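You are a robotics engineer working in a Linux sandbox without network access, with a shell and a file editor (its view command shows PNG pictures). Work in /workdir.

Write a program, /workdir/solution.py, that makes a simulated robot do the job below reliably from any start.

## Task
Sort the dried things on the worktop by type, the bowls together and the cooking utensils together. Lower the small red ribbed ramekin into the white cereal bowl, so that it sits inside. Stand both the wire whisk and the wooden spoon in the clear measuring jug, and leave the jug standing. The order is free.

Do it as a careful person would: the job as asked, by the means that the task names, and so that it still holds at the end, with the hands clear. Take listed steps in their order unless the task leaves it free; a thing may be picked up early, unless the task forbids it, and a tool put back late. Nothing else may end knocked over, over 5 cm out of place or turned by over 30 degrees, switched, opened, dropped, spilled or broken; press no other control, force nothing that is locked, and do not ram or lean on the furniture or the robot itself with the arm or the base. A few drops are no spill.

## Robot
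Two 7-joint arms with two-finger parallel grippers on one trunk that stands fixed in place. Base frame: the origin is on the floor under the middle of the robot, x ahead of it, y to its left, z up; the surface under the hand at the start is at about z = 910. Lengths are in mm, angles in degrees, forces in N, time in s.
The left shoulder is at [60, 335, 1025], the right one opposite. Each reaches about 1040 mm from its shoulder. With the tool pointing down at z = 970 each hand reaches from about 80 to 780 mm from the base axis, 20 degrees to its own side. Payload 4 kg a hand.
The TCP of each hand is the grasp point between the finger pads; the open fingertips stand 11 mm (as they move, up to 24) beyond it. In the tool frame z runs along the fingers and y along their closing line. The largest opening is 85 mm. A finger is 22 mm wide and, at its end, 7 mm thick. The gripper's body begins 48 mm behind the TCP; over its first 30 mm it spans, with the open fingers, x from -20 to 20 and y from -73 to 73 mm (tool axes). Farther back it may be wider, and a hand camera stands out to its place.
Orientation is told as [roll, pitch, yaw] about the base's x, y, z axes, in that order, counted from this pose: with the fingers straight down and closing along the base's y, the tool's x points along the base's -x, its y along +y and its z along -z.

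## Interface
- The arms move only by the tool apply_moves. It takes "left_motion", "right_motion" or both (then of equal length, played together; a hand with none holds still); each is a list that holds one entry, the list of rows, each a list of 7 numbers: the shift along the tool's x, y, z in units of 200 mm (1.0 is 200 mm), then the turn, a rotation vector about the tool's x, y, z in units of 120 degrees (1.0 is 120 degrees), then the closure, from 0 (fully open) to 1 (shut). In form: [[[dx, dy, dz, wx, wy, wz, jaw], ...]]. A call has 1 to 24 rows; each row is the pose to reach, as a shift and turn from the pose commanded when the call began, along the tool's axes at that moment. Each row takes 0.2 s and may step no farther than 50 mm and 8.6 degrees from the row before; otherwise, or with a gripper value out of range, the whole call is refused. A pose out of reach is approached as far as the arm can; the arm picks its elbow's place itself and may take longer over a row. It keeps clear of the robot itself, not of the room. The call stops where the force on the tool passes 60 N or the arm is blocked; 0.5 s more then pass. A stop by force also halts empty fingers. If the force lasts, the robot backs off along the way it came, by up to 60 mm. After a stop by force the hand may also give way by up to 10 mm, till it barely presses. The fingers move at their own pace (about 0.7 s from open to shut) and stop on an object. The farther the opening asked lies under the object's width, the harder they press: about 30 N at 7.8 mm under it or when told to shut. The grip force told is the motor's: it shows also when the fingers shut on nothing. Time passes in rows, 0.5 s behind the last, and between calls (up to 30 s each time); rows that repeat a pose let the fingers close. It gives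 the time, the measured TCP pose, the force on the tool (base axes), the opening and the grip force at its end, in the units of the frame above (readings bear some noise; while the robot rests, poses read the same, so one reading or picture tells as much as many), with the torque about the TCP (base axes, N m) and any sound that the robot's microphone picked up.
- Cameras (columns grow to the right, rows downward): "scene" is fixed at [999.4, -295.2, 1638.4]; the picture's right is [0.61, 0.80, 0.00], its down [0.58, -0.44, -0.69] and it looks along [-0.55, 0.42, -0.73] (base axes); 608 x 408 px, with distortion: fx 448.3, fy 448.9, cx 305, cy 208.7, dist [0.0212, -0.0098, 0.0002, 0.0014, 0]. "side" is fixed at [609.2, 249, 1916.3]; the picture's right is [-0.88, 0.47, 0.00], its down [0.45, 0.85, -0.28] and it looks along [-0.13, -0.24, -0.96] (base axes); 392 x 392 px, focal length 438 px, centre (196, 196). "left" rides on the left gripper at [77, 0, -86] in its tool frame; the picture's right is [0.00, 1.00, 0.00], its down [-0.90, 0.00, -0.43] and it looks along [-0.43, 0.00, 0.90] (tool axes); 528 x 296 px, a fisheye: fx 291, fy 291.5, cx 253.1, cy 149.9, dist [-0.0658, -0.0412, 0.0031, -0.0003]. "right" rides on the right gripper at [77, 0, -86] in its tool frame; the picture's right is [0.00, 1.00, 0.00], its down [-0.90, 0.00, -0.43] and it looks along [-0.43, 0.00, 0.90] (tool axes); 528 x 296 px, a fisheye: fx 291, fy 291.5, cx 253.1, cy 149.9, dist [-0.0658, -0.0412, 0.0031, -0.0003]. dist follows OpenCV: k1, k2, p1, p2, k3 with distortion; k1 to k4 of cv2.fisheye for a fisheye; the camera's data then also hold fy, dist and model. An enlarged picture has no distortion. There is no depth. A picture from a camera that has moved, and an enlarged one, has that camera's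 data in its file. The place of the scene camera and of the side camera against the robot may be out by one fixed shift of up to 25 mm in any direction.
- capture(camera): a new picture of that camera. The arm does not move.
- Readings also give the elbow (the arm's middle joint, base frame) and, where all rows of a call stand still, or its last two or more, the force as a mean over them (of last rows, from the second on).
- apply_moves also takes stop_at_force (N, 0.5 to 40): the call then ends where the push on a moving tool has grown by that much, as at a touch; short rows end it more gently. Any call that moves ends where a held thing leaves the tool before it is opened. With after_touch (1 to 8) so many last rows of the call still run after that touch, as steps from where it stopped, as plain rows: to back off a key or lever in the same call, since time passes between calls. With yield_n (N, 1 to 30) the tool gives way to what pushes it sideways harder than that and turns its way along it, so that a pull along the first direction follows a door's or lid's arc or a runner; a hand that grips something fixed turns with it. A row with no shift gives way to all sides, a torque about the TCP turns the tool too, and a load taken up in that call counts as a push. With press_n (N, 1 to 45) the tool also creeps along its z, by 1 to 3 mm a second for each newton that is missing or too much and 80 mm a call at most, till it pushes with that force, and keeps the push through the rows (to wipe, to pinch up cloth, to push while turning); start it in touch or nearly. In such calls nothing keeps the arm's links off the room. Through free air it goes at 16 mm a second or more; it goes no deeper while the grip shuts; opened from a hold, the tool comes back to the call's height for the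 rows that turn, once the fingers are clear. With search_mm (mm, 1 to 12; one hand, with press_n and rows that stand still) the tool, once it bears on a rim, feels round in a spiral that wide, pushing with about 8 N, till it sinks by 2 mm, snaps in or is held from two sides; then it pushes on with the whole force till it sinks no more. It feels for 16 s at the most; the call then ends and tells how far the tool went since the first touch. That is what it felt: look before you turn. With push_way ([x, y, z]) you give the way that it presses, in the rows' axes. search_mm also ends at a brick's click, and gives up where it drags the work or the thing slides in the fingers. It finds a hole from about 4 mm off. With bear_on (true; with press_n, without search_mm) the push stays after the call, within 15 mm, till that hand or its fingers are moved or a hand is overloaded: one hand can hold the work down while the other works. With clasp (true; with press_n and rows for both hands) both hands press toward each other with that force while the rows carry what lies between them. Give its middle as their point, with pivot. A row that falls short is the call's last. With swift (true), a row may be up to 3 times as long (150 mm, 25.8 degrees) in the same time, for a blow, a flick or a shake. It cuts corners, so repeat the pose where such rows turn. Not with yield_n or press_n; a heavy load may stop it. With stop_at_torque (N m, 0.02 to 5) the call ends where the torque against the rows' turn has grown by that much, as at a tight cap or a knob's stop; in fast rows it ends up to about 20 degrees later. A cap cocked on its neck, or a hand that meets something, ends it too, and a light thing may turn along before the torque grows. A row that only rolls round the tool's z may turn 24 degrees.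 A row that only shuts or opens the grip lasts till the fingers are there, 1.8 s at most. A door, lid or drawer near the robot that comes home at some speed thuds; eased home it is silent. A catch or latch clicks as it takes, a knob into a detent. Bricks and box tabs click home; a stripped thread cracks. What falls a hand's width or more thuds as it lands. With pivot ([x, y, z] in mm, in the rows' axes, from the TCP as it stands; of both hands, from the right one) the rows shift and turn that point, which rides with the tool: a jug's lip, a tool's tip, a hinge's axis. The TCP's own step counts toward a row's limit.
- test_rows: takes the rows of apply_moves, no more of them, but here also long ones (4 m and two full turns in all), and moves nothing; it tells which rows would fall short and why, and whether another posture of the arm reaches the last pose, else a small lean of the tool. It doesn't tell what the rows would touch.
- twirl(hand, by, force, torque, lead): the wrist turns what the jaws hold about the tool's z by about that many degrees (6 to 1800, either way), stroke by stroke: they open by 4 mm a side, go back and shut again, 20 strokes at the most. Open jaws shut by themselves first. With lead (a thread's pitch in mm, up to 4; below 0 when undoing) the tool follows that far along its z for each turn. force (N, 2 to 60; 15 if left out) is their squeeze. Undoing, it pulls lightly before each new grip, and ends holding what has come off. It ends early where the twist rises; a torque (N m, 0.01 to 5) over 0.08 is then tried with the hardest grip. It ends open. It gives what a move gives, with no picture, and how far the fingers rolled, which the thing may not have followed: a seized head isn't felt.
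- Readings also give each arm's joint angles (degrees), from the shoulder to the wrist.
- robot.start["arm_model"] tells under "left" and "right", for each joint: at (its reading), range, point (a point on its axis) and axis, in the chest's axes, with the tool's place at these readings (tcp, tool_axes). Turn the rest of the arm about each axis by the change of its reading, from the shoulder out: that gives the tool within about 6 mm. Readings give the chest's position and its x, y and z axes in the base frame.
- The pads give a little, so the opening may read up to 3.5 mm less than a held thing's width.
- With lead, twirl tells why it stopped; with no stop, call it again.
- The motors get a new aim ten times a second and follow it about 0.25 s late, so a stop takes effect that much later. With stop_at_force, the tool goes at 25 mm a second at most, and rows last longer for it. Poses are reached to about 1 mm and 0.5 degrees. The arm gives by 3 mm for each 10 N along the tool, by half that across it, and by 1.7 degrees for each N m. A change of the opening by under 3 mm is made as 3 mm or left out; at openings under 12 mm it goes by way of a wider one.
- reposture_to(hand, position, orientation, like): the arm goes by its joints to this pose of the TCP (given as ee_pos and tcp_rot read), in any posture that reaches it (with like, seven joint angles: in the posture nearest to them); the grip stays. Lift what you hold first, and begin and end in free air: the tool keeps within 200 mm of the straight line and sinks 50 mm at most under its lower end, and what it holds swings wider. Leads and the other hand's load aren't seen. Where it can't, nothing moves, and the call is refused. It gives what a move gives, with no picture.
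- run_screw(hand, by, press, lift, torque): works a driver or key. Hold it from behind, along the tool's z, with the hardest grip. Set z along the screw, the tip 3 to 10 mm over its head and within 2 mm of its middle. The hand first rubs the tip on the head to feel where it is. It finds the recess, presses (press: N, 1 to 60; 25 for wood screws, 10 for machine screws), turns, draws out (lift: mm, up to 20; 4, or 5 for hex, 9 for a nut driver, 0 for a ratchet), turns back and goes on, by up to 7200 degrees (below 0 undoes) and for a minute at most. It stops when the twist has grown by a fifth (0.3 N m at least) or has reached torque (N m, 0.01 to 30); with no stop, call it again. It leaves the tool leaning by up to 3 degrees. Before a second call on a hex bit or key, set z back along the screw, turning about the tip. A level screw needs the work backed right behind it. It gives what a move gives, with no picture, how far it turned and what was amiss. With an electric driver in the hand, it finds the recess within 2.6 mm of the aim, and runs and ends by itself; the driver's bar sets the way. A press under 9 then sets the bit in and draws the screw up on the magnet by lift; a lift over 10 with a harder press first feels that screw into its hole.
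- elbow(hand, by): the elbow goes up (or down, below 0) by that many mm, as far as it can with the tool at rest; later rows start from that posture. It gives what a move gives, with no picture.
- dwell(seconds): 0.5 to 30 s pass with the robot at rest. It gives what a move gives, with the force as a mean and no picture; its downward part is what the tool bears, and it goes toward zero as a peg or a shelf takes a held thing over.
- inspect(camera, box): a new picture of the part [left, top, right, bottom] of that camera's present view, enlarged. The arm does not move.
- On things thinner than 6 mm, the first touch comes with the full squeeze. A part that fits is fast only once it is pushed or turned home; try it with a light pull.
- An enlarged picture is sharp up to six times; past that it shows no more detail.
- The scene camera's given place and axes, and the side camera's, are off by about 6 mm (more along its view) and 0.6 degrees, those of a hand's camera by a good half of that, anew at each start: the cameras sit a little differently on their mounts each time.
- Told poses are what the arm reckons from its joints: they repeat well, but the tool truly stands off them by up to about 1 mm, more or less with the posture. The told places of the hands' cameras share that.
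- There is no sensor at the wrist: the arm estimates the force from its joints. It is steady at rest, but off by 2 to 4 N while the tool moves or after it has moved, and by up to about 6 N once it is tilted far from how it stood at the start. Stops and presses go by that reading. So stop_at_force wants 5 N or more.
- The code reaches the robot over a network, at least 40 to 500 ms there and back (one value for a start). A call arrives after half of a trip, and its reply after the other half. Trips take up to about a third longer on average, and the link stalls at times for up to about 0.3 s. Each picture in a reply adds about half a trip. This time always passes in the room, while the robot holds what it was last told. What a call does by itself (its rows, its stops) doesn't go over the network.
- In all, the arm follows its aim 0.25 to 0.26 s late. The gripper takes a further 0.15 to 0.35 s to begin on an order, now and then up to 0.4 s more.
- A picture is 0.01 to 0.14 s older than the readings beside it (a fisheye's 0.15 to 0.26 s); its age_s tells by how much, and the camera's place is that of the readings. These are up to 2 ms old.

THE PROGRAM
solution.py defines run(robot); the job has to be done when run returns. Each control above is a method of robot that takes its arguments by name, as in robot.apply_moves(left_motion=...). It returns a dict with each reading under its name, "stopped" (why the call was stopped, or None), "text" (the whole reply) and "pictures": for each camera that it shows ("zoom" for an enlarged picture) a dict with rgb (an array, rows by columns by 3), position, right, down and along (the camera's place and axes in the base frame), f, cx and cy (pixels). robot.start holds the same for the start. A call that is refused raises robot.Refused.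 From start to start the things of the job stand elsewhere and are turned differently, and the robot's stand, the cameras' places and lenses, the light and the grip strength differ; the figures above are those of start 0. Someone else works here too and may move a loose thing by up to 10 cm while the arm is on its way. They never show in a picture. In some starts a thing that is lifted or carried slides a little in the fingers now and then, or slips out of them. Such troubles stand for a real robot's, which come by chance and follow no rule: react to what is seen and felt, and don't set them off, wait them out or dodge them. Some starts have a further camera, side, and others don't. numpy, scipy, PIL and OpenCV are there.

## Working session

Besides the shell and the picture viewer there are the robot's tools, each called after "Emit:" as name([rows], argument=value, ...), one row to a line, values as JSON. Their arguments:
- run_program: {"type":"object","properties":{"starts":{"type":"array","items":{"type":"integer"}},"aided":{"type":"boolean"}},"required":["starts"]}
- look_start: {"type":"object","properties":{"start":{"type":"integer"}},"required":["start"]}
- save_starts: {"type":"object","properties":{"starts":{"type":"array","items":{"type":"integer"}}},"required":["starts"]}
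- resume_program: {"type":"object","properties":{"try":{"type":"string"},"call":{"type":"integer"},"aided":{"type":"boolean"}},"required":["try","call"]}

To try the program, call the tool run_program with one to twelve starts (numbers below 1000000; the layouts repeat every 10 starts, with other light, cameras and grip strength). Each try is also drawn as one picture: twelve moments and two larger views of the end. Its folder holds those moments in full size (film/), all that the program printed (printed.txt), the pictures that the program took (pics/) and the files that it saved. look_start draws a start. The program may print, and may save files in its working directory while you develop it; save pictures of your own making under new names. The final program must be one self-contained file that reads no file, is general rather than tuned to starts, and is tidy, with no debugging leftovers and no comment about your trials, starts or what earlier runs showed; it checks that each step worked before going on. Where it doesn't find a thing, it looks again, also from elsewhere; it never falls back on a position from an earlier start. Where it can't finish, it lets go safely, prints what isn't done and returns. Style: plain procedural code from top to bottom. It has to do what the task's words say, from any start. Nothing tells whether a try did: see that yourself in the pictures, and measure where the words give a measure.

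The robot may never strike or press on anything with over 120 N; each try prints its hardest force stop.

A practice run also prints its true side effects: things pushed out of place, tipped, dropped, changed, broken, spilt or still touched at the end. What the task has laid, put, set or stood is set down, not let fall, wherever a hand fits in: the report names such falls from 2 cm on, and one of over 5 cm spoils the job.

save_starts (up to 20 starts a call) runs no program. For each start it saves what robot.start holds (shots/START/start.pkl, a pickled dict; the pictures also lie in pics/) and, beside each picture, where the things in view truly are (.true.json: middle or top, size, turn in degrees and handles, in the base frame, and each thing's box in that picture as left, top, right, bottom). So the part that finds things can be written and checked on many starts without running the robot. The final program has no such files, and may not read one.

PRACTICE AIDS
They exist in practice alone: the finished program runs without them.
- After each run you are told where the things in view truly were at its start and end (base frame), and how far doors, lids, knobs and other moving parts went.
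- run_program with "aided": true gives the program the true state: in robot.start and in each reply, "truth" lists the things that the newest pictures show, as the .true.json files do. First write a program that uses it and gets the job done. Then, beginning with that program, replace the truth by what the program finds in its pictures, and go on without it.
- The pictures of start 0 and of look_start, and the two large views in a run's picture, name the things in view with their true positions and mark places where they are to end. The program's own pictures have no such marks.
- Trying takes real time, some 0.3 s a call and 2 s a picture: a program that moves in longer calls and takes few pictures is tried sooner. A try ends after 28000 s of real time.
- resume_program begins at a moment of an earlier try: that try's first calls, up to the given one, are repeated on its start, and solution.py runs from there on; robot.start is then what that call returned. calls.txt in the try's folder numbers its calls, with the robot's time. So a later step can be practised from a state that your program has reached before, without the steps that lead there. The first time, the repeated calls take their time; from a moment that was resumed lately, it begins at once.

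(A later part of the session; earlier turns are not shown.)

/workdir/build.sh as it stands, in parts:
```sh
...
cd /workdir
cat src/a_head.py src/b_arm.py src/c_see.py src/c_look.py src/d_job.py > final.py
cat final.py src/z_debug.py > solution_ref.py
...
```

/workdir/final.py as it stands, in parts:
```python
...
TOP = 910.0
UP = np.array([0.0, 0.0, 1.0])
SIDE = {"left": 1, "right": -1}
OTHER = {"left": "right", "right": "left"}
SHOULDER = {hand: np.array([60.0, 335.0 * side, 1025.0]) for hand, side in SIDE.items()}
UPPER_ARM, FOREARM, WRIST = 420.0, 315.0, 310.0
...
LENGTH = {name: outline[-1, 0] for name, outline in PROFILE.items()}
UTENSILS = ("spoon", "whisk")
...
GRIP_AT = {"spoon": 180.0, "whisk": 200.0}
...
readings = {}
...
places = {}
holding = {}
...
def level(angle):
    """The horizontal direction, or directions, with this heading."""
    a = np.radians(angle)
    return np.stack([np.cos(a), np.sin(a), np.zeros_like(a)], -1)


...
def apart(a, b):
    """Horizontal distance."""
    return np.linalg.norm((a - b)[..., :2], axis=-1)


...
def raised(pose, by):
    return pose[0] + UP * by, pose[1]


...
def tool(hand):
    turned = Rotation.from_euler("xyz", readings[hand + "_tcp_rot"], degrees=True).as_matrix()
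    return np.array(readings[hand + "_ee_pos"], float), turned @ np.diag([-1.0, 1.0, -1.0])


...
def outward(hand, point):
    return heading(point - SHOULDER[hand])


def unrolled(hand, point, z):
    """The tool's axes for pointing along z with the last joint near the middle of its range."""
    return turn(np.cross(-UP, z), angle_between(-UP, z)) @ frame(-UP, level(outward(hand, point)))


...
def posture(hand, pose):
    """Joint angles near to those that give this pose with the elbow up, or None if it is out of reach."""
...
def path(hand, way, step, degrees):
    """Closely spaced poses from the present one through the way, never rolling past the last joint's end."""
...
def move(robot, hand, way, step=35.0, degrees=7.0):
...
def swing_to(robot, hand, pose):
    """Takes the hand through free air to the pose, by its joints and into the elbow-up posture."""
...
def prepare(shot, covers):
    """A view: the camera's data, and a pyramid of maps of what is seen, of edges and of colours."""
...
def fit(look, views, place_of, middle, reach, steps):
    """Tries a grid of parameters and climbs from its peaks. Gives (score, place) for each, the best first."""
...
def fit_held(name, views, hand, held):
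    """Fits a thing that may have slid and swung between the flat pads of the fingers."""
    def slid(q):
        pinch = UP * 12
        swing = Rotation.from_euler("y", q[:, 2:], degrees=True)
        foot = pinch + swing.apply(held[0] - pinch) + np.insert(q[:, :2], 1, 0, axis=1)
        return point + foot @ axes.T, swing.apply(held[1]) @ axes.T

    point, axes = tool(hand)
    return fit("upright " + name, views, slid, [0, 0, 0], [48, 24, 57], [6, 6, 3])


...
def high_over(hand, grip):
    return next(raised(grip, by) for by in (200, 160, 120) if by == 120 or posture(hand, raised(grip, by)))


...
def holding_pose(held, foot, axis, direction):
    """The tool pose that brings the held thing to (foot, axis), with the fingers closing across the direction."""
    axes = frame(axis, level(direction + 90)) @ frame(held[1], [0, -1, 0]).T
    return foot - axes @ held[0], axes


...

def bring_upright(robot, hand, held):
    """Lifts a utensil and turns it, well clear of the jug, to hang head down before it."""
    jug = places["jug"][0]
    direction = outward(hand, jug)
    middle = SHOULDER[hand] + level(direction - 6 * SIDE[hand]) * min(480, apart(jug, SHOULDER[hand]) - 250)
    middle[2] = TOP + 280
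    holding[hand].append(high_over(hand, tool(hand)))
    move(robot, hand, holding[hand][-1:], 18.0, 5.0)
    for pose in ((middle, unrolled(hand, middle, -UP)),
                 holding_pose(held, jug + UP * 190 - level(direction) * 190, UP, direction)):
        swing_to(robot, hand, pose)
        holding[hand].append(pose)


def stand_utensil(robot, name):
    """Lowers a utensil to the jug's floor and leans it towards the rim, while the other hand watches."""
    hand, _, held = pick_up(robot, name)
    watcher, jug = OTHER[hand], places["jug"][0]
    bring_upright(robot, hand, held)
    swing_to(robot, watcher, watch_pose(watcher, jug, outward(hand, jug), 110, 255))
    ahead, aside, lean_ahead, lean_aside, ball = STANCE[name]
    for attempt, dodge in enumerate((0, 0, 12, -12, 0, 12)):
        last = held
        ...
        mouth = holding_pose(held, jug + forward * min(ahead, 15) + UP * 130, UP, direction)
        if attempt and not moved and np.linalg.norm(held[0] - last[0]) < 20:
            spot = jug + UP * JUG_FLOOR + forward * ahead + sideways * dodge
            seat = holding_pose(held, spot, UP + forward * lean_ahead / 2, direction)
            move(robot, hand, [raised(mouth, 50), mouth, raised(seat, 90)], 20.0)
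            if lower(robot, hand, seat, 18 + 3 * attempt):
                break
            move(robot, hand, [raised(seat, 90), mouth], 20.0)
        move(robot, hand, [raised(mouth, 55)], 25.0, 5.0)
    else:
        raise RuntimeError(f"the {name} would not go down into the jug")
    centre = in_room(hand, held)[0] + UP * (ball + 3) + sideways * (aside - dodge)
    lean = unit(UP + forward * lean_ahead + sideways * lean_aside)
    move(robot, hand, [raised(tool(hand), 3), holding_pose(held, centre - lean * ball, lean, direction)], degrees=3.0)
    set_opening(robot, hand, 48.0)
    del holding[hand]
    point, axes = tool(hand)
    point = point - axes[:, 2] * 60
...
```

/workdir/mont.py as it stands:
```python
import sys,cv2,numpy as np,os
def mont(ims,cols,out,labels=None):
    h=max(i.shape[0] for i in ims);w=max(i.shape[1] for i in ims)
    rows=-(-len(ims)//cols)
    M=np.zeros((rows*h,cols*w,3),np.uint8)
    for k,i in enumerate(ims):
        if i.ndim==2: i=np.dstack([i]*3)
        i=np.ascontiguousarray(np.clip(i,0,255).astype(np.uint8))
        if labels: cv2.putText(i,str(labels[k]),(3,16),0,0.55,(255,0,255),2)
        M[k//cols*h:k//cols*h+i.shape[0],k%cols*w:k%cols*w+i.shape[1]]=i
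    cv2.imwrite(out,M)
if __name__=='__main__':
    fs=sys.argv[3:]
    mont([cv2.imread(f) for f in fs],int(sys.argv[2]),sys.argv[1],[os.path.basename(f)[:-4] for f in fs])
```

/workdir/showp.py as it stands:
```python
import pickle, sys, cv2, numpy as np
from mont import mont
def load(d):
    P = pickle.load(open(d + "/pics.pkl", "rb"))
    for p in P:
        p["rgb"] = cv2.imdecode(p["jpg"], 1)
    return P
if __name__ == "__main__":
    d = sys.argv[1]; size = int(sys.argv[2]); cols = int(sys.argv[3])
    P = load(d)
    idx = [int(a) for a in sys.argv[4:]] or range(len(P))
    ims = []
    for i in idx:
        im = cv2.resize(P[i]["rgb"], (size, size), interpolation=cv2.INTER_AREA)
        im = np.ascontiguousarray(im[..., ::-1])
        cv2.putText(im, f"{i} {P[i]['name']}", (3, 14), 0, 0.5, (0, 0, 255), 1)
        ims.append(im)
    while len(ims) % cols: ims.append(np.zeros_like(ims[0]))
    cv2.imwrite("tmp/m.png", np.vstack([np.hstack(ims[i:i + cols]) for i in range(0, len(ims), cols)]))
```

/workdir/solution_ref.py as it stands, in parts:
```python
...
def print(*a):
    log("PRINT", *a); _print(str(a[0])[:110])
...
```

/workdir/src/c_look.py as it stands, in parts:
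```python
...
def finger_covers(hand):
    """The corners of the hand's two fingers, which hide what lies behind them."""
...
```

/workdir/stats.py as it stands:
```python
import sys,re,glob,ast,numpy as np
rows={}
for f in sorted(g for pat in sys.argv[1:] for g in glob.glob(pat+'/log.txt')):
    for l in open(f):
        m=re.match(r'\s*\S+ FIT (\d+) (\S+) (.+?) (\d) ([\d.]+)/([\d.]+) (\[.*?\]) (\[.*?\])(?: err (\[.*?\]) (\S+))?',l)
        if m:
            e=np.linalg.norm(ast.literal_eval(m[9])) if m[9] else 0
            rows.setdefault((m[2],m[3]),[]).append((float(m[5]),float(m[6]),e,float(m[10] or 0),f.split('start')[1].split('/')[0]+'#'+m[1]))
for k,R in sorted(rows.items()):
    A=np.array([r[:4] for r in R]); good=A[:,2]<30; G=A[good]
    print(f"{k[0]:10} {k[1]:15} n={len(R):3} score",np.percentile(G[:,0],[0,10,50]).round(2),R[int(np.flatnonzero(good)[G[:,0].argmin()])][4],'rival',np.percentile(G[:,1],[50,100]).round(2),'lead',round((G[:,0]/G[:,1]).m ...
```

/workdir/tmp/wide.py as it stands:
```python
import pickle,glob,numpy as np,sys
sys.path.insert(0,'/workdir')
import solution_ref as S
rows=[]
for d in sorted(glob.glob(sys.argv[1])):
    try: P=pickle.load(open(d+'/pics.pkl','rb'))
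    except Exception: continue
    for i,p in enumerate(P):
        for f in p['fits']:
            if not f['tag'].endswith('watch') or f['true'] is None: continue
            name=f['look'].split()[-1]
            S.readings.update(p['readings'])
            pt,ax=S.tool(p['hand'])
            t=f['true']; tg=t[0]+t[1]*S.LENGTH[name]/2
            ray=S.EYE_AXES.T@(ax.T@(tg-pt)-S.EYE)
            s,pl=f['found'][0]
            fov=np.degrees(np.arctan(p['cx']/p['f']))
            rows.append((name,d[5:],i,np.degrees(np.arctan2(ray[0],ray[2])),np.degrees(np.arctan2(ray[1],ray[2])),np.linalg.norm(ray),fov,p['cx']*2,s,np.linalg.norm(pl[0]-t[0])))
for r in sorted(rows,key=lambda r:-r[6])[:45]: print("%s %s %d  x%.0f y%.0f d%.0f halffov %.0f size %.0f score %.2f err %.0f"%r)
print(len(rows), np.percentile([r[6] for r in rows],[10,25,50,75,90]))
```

View /workdir/runs/015_start61/film.png

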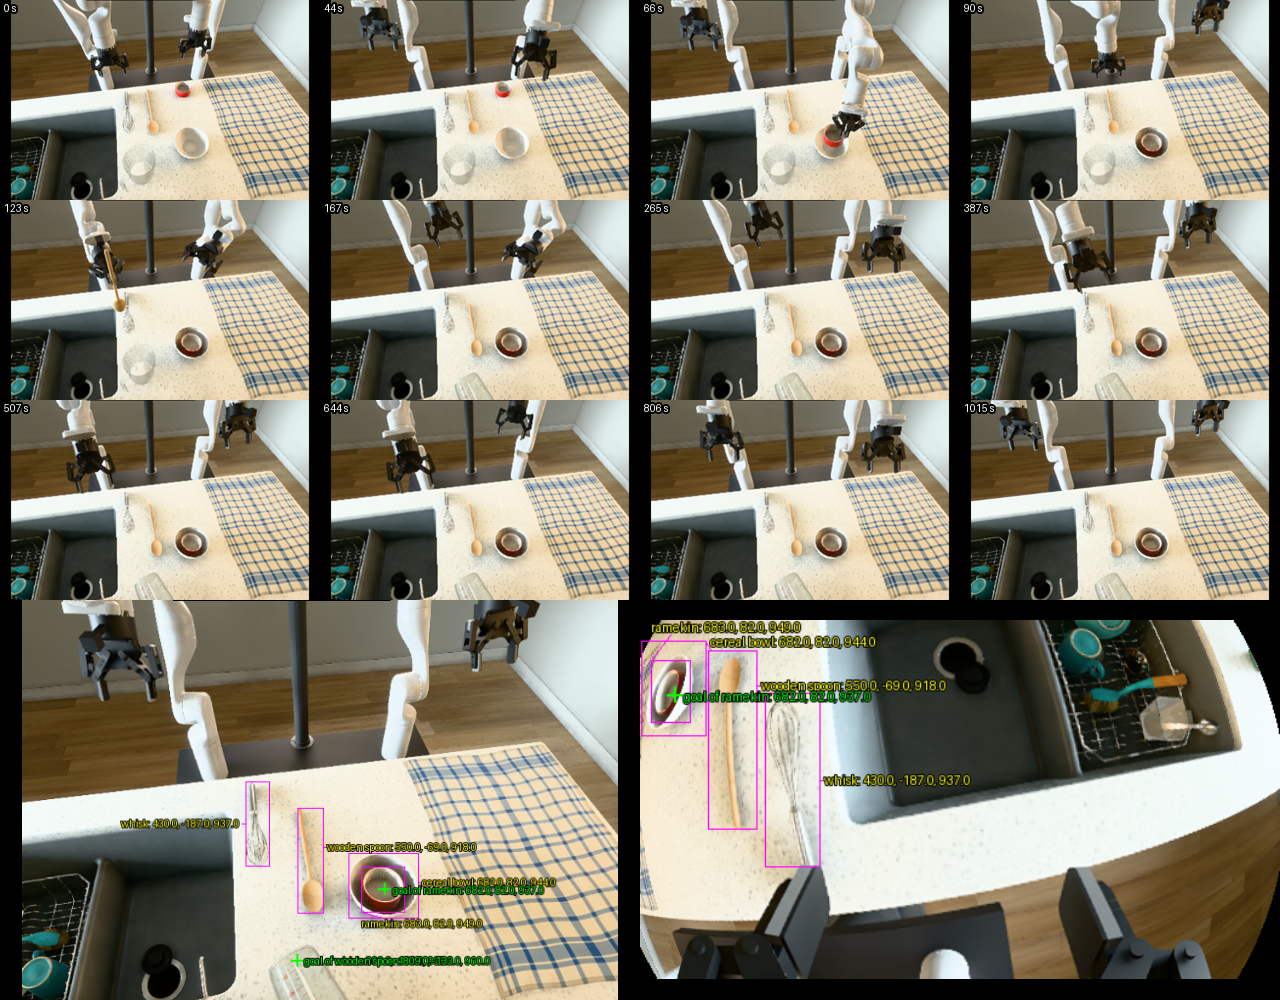

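```bash
cd /workdir && python3 stats.py 'runs/015_*' | cut -c1-330 | tail -4; python3 tmp/wide.py 'runs/015_*' | grep whisk | head -30; cat ev4.py | head -60
```

```text
survey     whisk           n= 41 score [0.51 0.55 0.58] 70#3 rival [0.42 0.47] lead 1.23 err [13. 14. 17.] BAD []
watch      upright ramekin n= 12 score [0.68 0.68 0.68] 104#7 rival [0.34 0.36] lead 1.92 err [3. 6. 7.] BAD []
watch      upright spoon   n= 23 score [0.68 0.69 0.71] 61#15 rival [0.31 0.6 ] lead 1.15 err [ 7.  9. 10.] BAD []
watch      upright whisk   n= 23 score [0.45 0.46 0.51] 66#25 rival [0.33 0.4 ] lead 1.18 err [10. 16. 29.] BAD [('73#28', 0.51, 35)]
whisk 015_start65 22  x-2 y-10 d431 halffov 37 size 572 score 0.46 err 6
whisk 015_start70 36  x-2 y-8 d427 halffov 37 size 572 score 0.46 err 22
whisk 015_start104 24  x-3 y-10 d433 halffov 36 size 567 score 0.50 err 8
whisk 015_start47 26  x-2 y-8 d432 halffov 36 size 567 score 0.51 err 14
whisk 015_start51 26  x-1 y-9 d429 halffov 36 size 567 score 0.50 err 7
whisk 015_start62 25  x-2 y-10 d437 halffov 36 size 567 score 0.53 err 15
whisk 015_start66 25  x-2 y-9 d431 halffov 36 size 567 score 0.45 err 16
whisk 015_start69 22  x-2 y-9 d430 halffov 36 size 567 score 0.49 err 9
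whisk 015_start70 38  x-1 y-6 d428 halffov 36 size 567 score 0.50 err 11
whisk 015_start43 22  x-2 y-8 d433 halffov 36 size 562 score 0.48 err 10
whisk 015_start68 22  x-2 y-10 d432 halffov 36 size 562 score 0.48 err 9
whisk 015_start73 28  x-3 y-10 d437 halffov 36 size 562 score 0.51 err 35
whisk 015_start104 21  x22 y-2 d392 halffov 24 size 281 score 0.58 err 11
whisk 015_start43 20  x22 y-1 d393 halffov 24 size 281 score 0.57 err 10
whisk 015_start47 24  x22 y-1 d395 halffov 24 size 281 score 0.52 err 9
whisk 015_start51 24  x22 y-1 d394 halffov 24 size 281 score 0.51 err 11
whisk 015_start62 23  x22 y-2 d397 halffov 24 size 281 score 0.51 err 15
whisk 015_start65 20  x22 y-2 d393 halffov 24 size 281 score 0.54 err 6
whisk 015_start66 23  x22 y-1 d394 halffov 24 size 281 score 0.46 err 13
whisk 015_start68 20  x23 y-2 d394 halffov 24 size 281 score 0.52 err 8
whisk 015_start69 20  x22 y-2 d394 halffov 24 size 281 score 0.53 err 6
whisk 015_start70 34  x22 y-2 d391 halffov 24 size 281 score 0.53 err 9
import sys, glob, pickle, cv2, numpy as np
import final as R
from multiprocessing import Pool
def view_of(p):
    p = dict(p, rgb=cv2.imdecode(p["jpg"], 1)); R.readings.update(p["readings"])
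    return R.prepare(p, R.finger_covers("left") + R.finger_covers("right"))
def one(d):
    mode = sys.argv[1]; out = []
    P = pickle.load(open(d + "/pics.pkl", "rb")); seen = 0
    for i, p in enumerate(P):
        for f in p["fits"]:
            R.places.clear(); R.places.update(p["places"]); found = None; t = f["true"]
            tag = f["tag"].split(">")[-1]; name = f["look"].split()[-1]
            if mode == "survey" and tag == "survey" and name == sys.argv[2]:
                for g in p["fits"]:
                    if g["look"] in ("bowl", "spoon") and g["look"] != name and g["true"]: R.places[g["look"]] = g["found"][0][1]
                found = R.fit_resting(name, [view_of(q) for q in P[i - f["n"] + 1:i + 1]])
            if mode == "near" and tag == "look_again" and name == sys.argv[2]:
                found = R.fit_resting(name, [view_of(p)], p["places"][name])
            if mode == "absent" and tag == "check_jug" and name == "spoon" and not any(g["look"] == "upright whisk" for g in p["fits"]):
                found = R.fit_in_jug("whisk", [view_of(q) for q in P[i - f["n"] + 1:i + 1]]); t = None
            if found:
                e = np.array([R.shift(name, pl, t) if t else 99 for s, pl in found]); s = np.array([s for s, pl in found])
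                k = np.flatnonzero(e > 30)[:1]
                out.append((s[e < 22].max(initial=0), s[e > 30].max(initial=0), e[0], f"{d.split('start')[1]}#{i}", [(np.round(found[j][1][0]).tolist(), round(R.heading(found[j][1][1]))) for j in k]))
    return out
if __name__ == "__main__":
    Q = sum(Pool(2).map(one, sorted(g for pat in sys.argv[3:] for g in glob.glob(pat))), [])
    T, F = np.array([q[:2] for q in Q]).T
    print(sys.argv[1:3], len(Q), "T", np.percentile(T, [0, 10, 50]).round(2), "F", np.percentile(F, [50, 90, 100]).round(2), "err", np.percentile([q[2] for q in Q], [50, 90, 100]).round())
    for k in np.argsort(T / F if T.max() else -F)[:4]: print("   ", np.round(Q[k][:3], 2), *Q[k][3:])
```

```bash
cd /workdir && cat sweep.py; python3 troubles.py runs/00[6-9]_* runs/015_* 2>/dev/null | grep -o "held [a-z]* grip pt \[[^]]*\] pivot [-0-9]*" | sed 's/[][]/ /g' | awk '{x=$5; p=$NF; if (x>10||x<-10||($2=="spoon"&&(p>6||p<-6))||($2=="whisk"&&(p>-3||p<-13))) print}' | sort | uniq -c
```

```text
import pickle, numpy as np
from final import *
S=pickle.load(open('shots/0/start.pkl','rb'))
M=S['arm_model']
def fk(hand,q):
    m=M[hand]; J=[dict(at=a,point=p,axis=x) for a,p,x in zip(m['at'],m['point'],m['axis'])]
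    p=np.array(m['tcp'],float); A=np.array(m['tool_axes'],float).T
    for j,a in list(zip(J,q))[::-1]:
        R=turn(j['axis'],a-j['at']); c=np.array(j['point'],float)
        p=c+R@(p-c); A=R@A
    return p+[0,0,1025],A
if __name__=='__main__':
    print({k:(v if k!='joints' else v[0]) for k,v in M['left'].items()})
    bad=0
    for x in range(650,981,40):
        row=[]
        for y in range(-300,101,50):
            jug=np.array([x,y,TOP]); hand=min(SIDE,key=lambda h:apart(jug,SHOULDER[h])); d=outward(hand,jug); s=''
            for h,rb,ht in ((OTHER[hand],110,255),(hand,180,230),(hand,145,230),(hand,215,230)):
                try:
                    p=watch_pose(h,jug,d,rb,ht); eye=p[0]+p[1]@EYE; mid=jug-level(d)*40
                    s+=f"{int(round(wrap(SIDE[h]*(heading(eye-mid)-d)-rb)/10)):+d}"+{400:'',330:"'",260:'"'}[int(round(apart(eye,mid)/10)*10)]
                except RuntimeError: s+='XX'
            held=(np.array([-200,0,10.]),np.array([1,0,0.]))
            middle = SHOULDER[hand] + level(d - 6 * SIDE[hand]) * min(480, apart(jug, SHOULDER[hand]) - 250); middle[2]=TOP+280
            ok=[posture(hand,p) is not None for p in ((middle,unrolled(hand,middle,-UP)),holding_pose(held,jug+UP*190-level(d)*140,UP,d),holding_pose(held,jug+UP*170+level(d)*15,UP,d),holding_pose(held,jug+level(d)*22,UP,d))]
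            row.append((s+''.join('.' if o else 'N' for o in ok)).ljust(17))
        print(x,''.join(row))
    print('bowl watcher')
    for x in range(540,961,60):
        row=[]
        for y in range(0,301,50):
            b=np.array([x,y,TOP]); d=outward('left',b)
            try:
                p=watch_pose('right',b,d,110,140); eye=p[0]+p[1]@EYE; mid=b-level(d)*40
                row.append(f"{int(round(wrap(-(heading(eye-mid)-d))))}/{int(apart(eye,mid))}".ljust(10))
            except RuntimeError: row.append('XX'.ljust(10))
        print(x,''.join(row))
    for jug in ([737,-44],[756,-149],[886,-33],[781,-187]):
        jug=np.array([*jug,TOP]);hand='right';d=outward(hand,jug)
        middle = SHOULDER[hand] + level(d - 6 * SIDE[hand]) * min(480, apart(jug, SHOULDER[hand]) - 250); middle[2]=TOP+280
        q0=np.array(posture(hand,(middle,unrolled(hand,middle,-UP))));q1=np.array(posture(hand,holding_pose(held,jug+UP*190-level(d)*140,UP,d)))
        print(q0.round(),q1.round())
        print([ (int(apart(t,jug)),int(t[2]-TOP),int(apart(e,jug)),int(e[2]-TOP)) for s in np.linspace(0,1,7) for p,A in [fk(hand,q0+(q1-q0)*s)] for t,e in [(p+A@held[0],p+A@[100,0,10])]])
      1 held spoon grip pt  -103.   -1.   -1.  pivot -6
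      1 held spoon grip pt  -104.   -0.   -0.  pivot -7
      1 held spoon grip pt  -11.   0.  18.  pivot -2
      1 held spoon grip pt  -11.  -1.  18.  pivot -1
      1 held spoon grip pt  -12.  -0.  18.  pivot -1
      1 held spoon grip pt  -12.  -1.  18.  pivot -1
      1 held spoon grip pt  11.  0. 17.  pivot -1
      1 held spoon grip pt  11.  0. 18.  pivot -1
      1 held spoon grip pt  11. -0. 19.  pivot -2
      1 held spoon grip pt  16. -0. 14.  pivot 5
      1 held spoon grip pt  16. -0. 15.  pivot 6
      1 held whisk grip pt   1.  1. 10.  pivot -22
      1 held whisk grip pt   1.  1. 11.  pivot -1
      1 held whisk grip pt   1.  1. 12.  pivot -1
      1 held whisk grip pt   2.  1. 11.  pivot -0
      1 held whisk grip pt  -0. -0. 12.  pivot -1
      2 held whisk grip pt  -11.   2.   7.  pivot -8
      1 held whisk grip pt  -12.   2.   7.  pivot -9
      1 held whisk grip pt  -13.  -2.   8.  pivot -8
      1 held whisk grip pt  -7. -0. 12.  pivot -2
      1 held whisk grip pt  -7. -1. 11.  pivot -1
      1 held whisk grip pt  -8. -0. 11.  pivot -2
      1 held whisk grip pt  -8. -1. 11.  pivot -2
      1 held whisk grip pt  1. 1. 9.  pivot -23
      1 held whisk grip pt  2. 2. 9.  pivot -22
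```

```bash
cd /workdir && python3 - <<'E'
from showp import load
P=load('runs/015_start73')
for i in (26,28):
    p=P[i]; print(i,p['tag'],p['rgb'].shape,p['f'],p['cx'],p['cy'])
E
grep "watch" runs/015_start73/log.txt | cut -c1-170; python3 showp.py runs/015_start73 700 2 26 28
```

```text
26 stand_utensil>watch (528, 528, 3) 320.0 140.6 269.2
28 stand_utensil>watch (528, 528, 3) 388.0 281.0 268.5
  62.9 FIT 7 watch upright ramekin 1 0.69/0.36 [832.0, 195.0, 988.0] [-0.17, 0.03, 0.99] err [3.0, -1.0, -3.0] 9.7
 119.8 FIT 12 watch upright spoon 1 0.70/0.25 [582.0, -165.0, 1102.0] [0.0, -0.0, 1.0] err [5.0, -2.0, -2.0] 1.9
 123.6 FIT 14 watch upright spoon 1 0.72/0.56 [776.0, -104.0, 1097.0] [0.0, 0.01, 1.0] err [2.0, 0.0, -1.0] 0.9
 267.2 FIT 26 watch upright whisk 1 0.54/0.35 [590.0, -165.0, 1100.0] [-0.02, -0.0, 1.0] err [-29.0, 0.0, -3.0] 7.0
 271.1 FIT 28 watch upright whisk 1 0.51/0.34 [756.0, -113.0, 1105.0] [0.01, 0.01, 1.0] err [-34.0, 0.0, 8.0] 8.2
```

View /workdir/tmp/m.png

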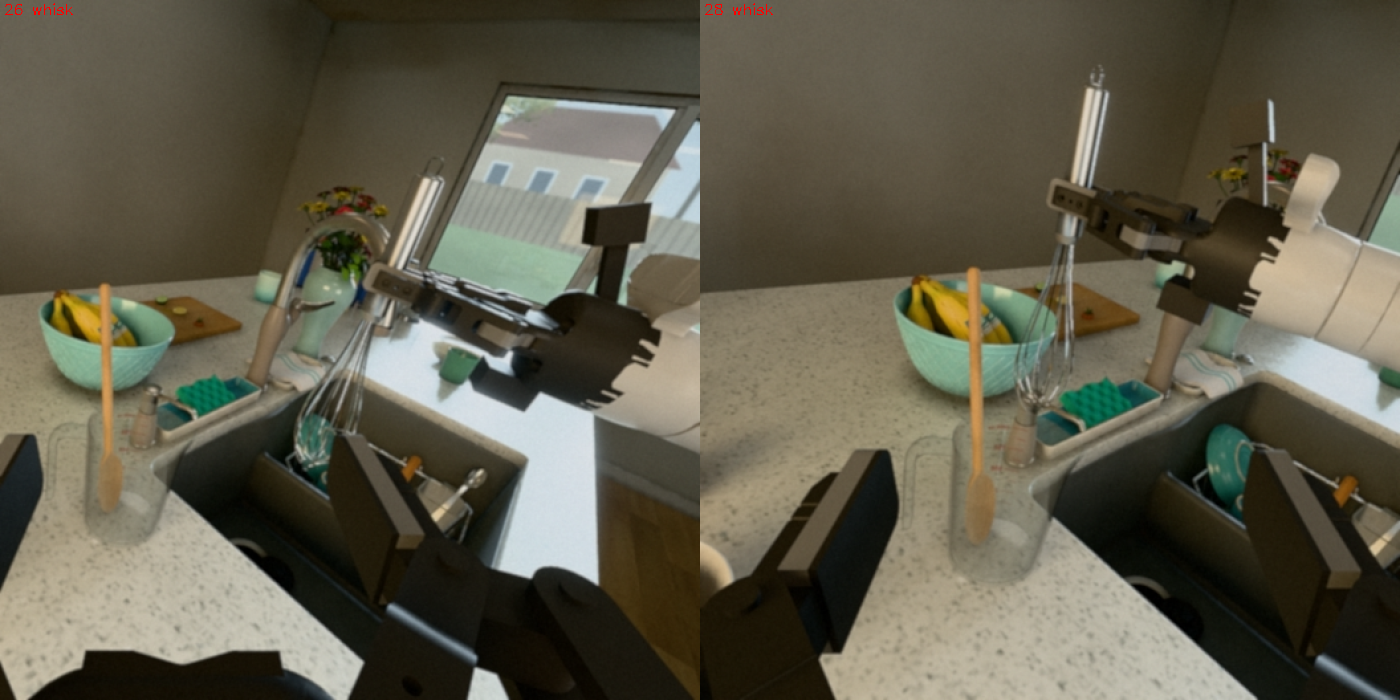

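```bash
cd /workdir && cp -r src src_v5 && python3 - <<'E'
p='src/d_job.py'; s=open(p).read()
old=s[s.index("def bring_upright("):s.index("def stand_utensil(")]
new='''def clear_of_jug(name, pose):
    """The pose at a height where the utensil passes over the jug, however far it slides down in the fingers."""
    return raised(pose, TOP + LENGTH["jug"] + LENGTH[name] + 10 - pose[0][2])


def bring_upright(robot, hand, name, held):
    """Lifts a utensil and turns it, well clear of the jug, to hang head down before it."""
    jug = places["jug"][0]
    direction = outward(hand, jug)
    middle = SHOULDER[hand] + level(direction - 6 * SIDE[hand]) * min(480, apart(jug, SHOULDER[hand]) - 250)
    middle[2] = TOP + 280
    hanging = holding_pose(held, jug + UP * 190 - level(direction) * 190, UP, direction)
    holding[hand].append(high_over(hand, tool(hand)))
    move(robot, hand, holding[hand][-1:], 18.0, 5.0)
    for pose in ((middle, unrolled(hand, middle, -UP)), hanging):
        swing_to(robot, hand, pose)
        holding[hand].append(pose)
    holding[hand].append(clear_of_jug(name, hanging))


'''
s=s.replace(old,new)
s=s.replace("bring_upright(robot, hand, held)\n    swing","bring_upright(robot, hand, name, held)\n    swing")
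s=s.replace('''        move(robot, hand, [raised(mouth, 55)], 25.0, 5.0)
''','''        over = [clear_of_jug(name, pose) for pose in (tool(hand), mouth) if apart(tool(hand)[0], mouth[0]) > 60]
        move(robot, hand, [*over, raised(mouth, 55)], 25.0, 5.0)
''')
open(p,'w').write(s)
p='src/c_see.py'
for p in ('src/c_see.py','src/c_look.py'):
    s=open(p).read()
    old='''    return fit("upright " + name, views, slid, [0, 0, 0], [48, 24, 57], [6, 6, 3])'''
    if old in s:
        s=s.replace(old,'''    further = 36 if name in UTENSILS else 0
    return fit("upright " + name, views, slid, [-further, 0, 0], [48 + further, 24, 57], [6, 6, 3])''')
        open(p,'w').write(s); print(p)
E
./build.sh; cat > tmp/evheld.py <<'E'
import sys, glob, pickle, cv2, numpy as np
sys.path.insert(0,'/workdir')
import final as R
from multiprocessing import Pool
def view_of(p):
    p = dict(p, rgb=cv2.imdecode(p["jpg"], 1)); R.readings.update(p["readings"])
    return R.prepare(p, R.finger_covers("left") + R.finger_covers("right"))
def one(d):
    out=[]
    P = pickle.load(open(d + "/pics.pkl", "rb"))
    for i,p in enumerate(P):
        for f in p['fits']:
            name=f['look'].split()[-1]
            if f['tag'].endswith('watch') and name in R.UTENSILS and p['f']>200:
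                v=view_of(p); hand=R.OTHER[p['hand']]; ref=f['found'][0][1]
                for sh in (0,70):
                    held=(p['held'][0]+p['held'][1]*sh,p['held'][1])
                    found=R.fit_held(name,[v],hand,held)
                    e=np.array([np.linalg.norm(pl[0]-ref[0]) for s,pl in found]); s=np.array([s for s,pl in found])
                    out.append((name,sh,s[e<22].max(initial=0),s[e>30].max(initial=0),e[0],f"{d.split('start')[1]}#{i}"))
    return out
if __name__=='__main__':
    Q=sum(Pool(2).map(one,sorted(g for pat in sys.argv[1:] for g in glob.glob(pat))),[])
    for name in R.UTENSILS:
        for sh in (0,70):
            q=[x for x in Q if x[0]==name and x[1]==sh]; T,F=np.array([x[2:4] for x in q]).T
            print(name,sh,len(q),'T',np.percentile(T,[0,10,50]).round(2),'F',np.percentile(F,[50,90,100]).round(2),[(q[k][5],round(T[k],2),round(F[k],2)) for k in np.argsort(T/F)[:4]])
E
time OMP_NUM_THREADS=1 python3 tmp/evheld.py 'runs/015_*' 'runs/010_*' | sed 's/np.float64//g'
```

```text
src/c_see.py
1001 solution.py
spoon 0 35 T [0.64 0.69 0.71] F [0.51 0.56 0.59] [('50#14', (0.64), (0.57)), ('48#20', (0.71), (0.59)), ('43#14', (0.68), (0.55)), ('47#18', (0.71), (0.57))]
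spoon 70 35 T [0.64 0.69 0.71] F [0.54 0.58 0.6 ] [('50#14', (0.64), (0.57)), ('43#14', (0.68), (0.6)), ('43#14', (0.68), (0.58)), ('48#20', (0.71), (0.6))]
whisk 0 40 T [0.44 0.47 0.51] F [0.33 0.4  0.43] [('66#23', (0.46), (0.4)), ('51#24', (0.5), (0.43)), ('62#23', (0.51), (0.42)), ('51#26', (0.48), (0.38))]
whisk 70 40 T [0.44 0.47 0.51] F [0.32 0.38 0.41] [('66#23', (0.46), (0.4)), ('51#24', (0.5), (0.38)), ('46#26', (0.48), (0.36)), ('46#29', (0.44), (0.31))]
real	0m38.272s
user	1m11.243s
sys	0m1.114s
```

```bash
cd /workdir && python3 - <<'E'
from final import *
for jug in ([737,-44],[756,-149],[886,-33],[807,-126],[792,-178],[930,-20]):
    jug=np.array([*jug,TOP]); d=outward('right',jug); row=[]
    for name,piv in (('spoon',-2),('spoon',6),('whisk',-9),('whisk',-17),('whisk',-23)):
        a=np.array([np.cos(np.radians(piv)),0,-np.sin(np.radians(piv))])*[1,1,1]
        a=np.array([np.cos(np.radians(piv)),0,np.sin(np.radians(-piv))*-1]) if 0 else np.array([np.cos(np.radians(piv)),0,-np.sin(np.radians(piv))])
        held=(np.array([0,0,10.])-a*GRIP_AT[name],a)
        hang=holding_pose(held,jug+UP*190-level(d)*190,UP,d); mouth=holding_pose(held,jug+UP*130,UP,d)
        L=lambda p:int(np.linalg.norm(p[0]-WRIST*p[1][:,2]-SHOULDER['right']))
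        row.append(f"{name}{piv}: z{mouth[1][2,2]:+.2f} "+"/".join(f"{L(p)}{'' if posture('right',p) else 'X'}" for p in (hang,clear_of_jug(name,hang),clear_of_jug(name,mouth))))
    print(jug[:2],' | '.join(row))
E
```

```text
[737. -44.] spoon-2: z+0.03 333/399/530 | spoon6: z-0.10 368/436/559 | whisk-9: z+0.16 322/351/497 | whisk-17: z+0.29 301/328/485 | whisk-23: z+0.39 293/317/482
[ 756. -149.] spoon-2: z+0.03 322/389/517 | spoon6: z-0.10 358/427/547 | whisk-9: z+0.16 310/341/483 | whisk-17: z+0.29 288/316/470 | whisk-23: z+0.39 279/304/467
[886. -33.] spoon-2: z+0.03 442/494/648 | spoon6: z-0.10 470/525/672 | whisk-9: z+0.16 435/458/622 | whisk-17: z+0.29 424/443/615 | whisk-23: z+0.39 422/439/615
[ 807. -126.] spoon-2: z+0.03 360/422/561 | spoon6: z-0.10 393/457/589 | whisk-9: z+0.16 351/378/530 | whisk-17: z+0.29 333/357/520 | whisk-23: z+0.39 327/349/518
[ 792. -178.] spoon-2: z+0.03 341/405/540 | spoon6: z-0.10 375/442/568 | whisk-9: z+0.16 330/359/507 | whisk-17: z+0.29 311/337/495 | whisk-23: z+0.39 303/327/493
[930. -20.] spoon-2: z+0.03 481/529/688 | spoon6: z-0.10 507/558/711 | whisk-9: z+0.16 475/496/664 | whisk-17: z+0.29 466/483/658 | whisk-23: z+0.39 465/481/659
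```

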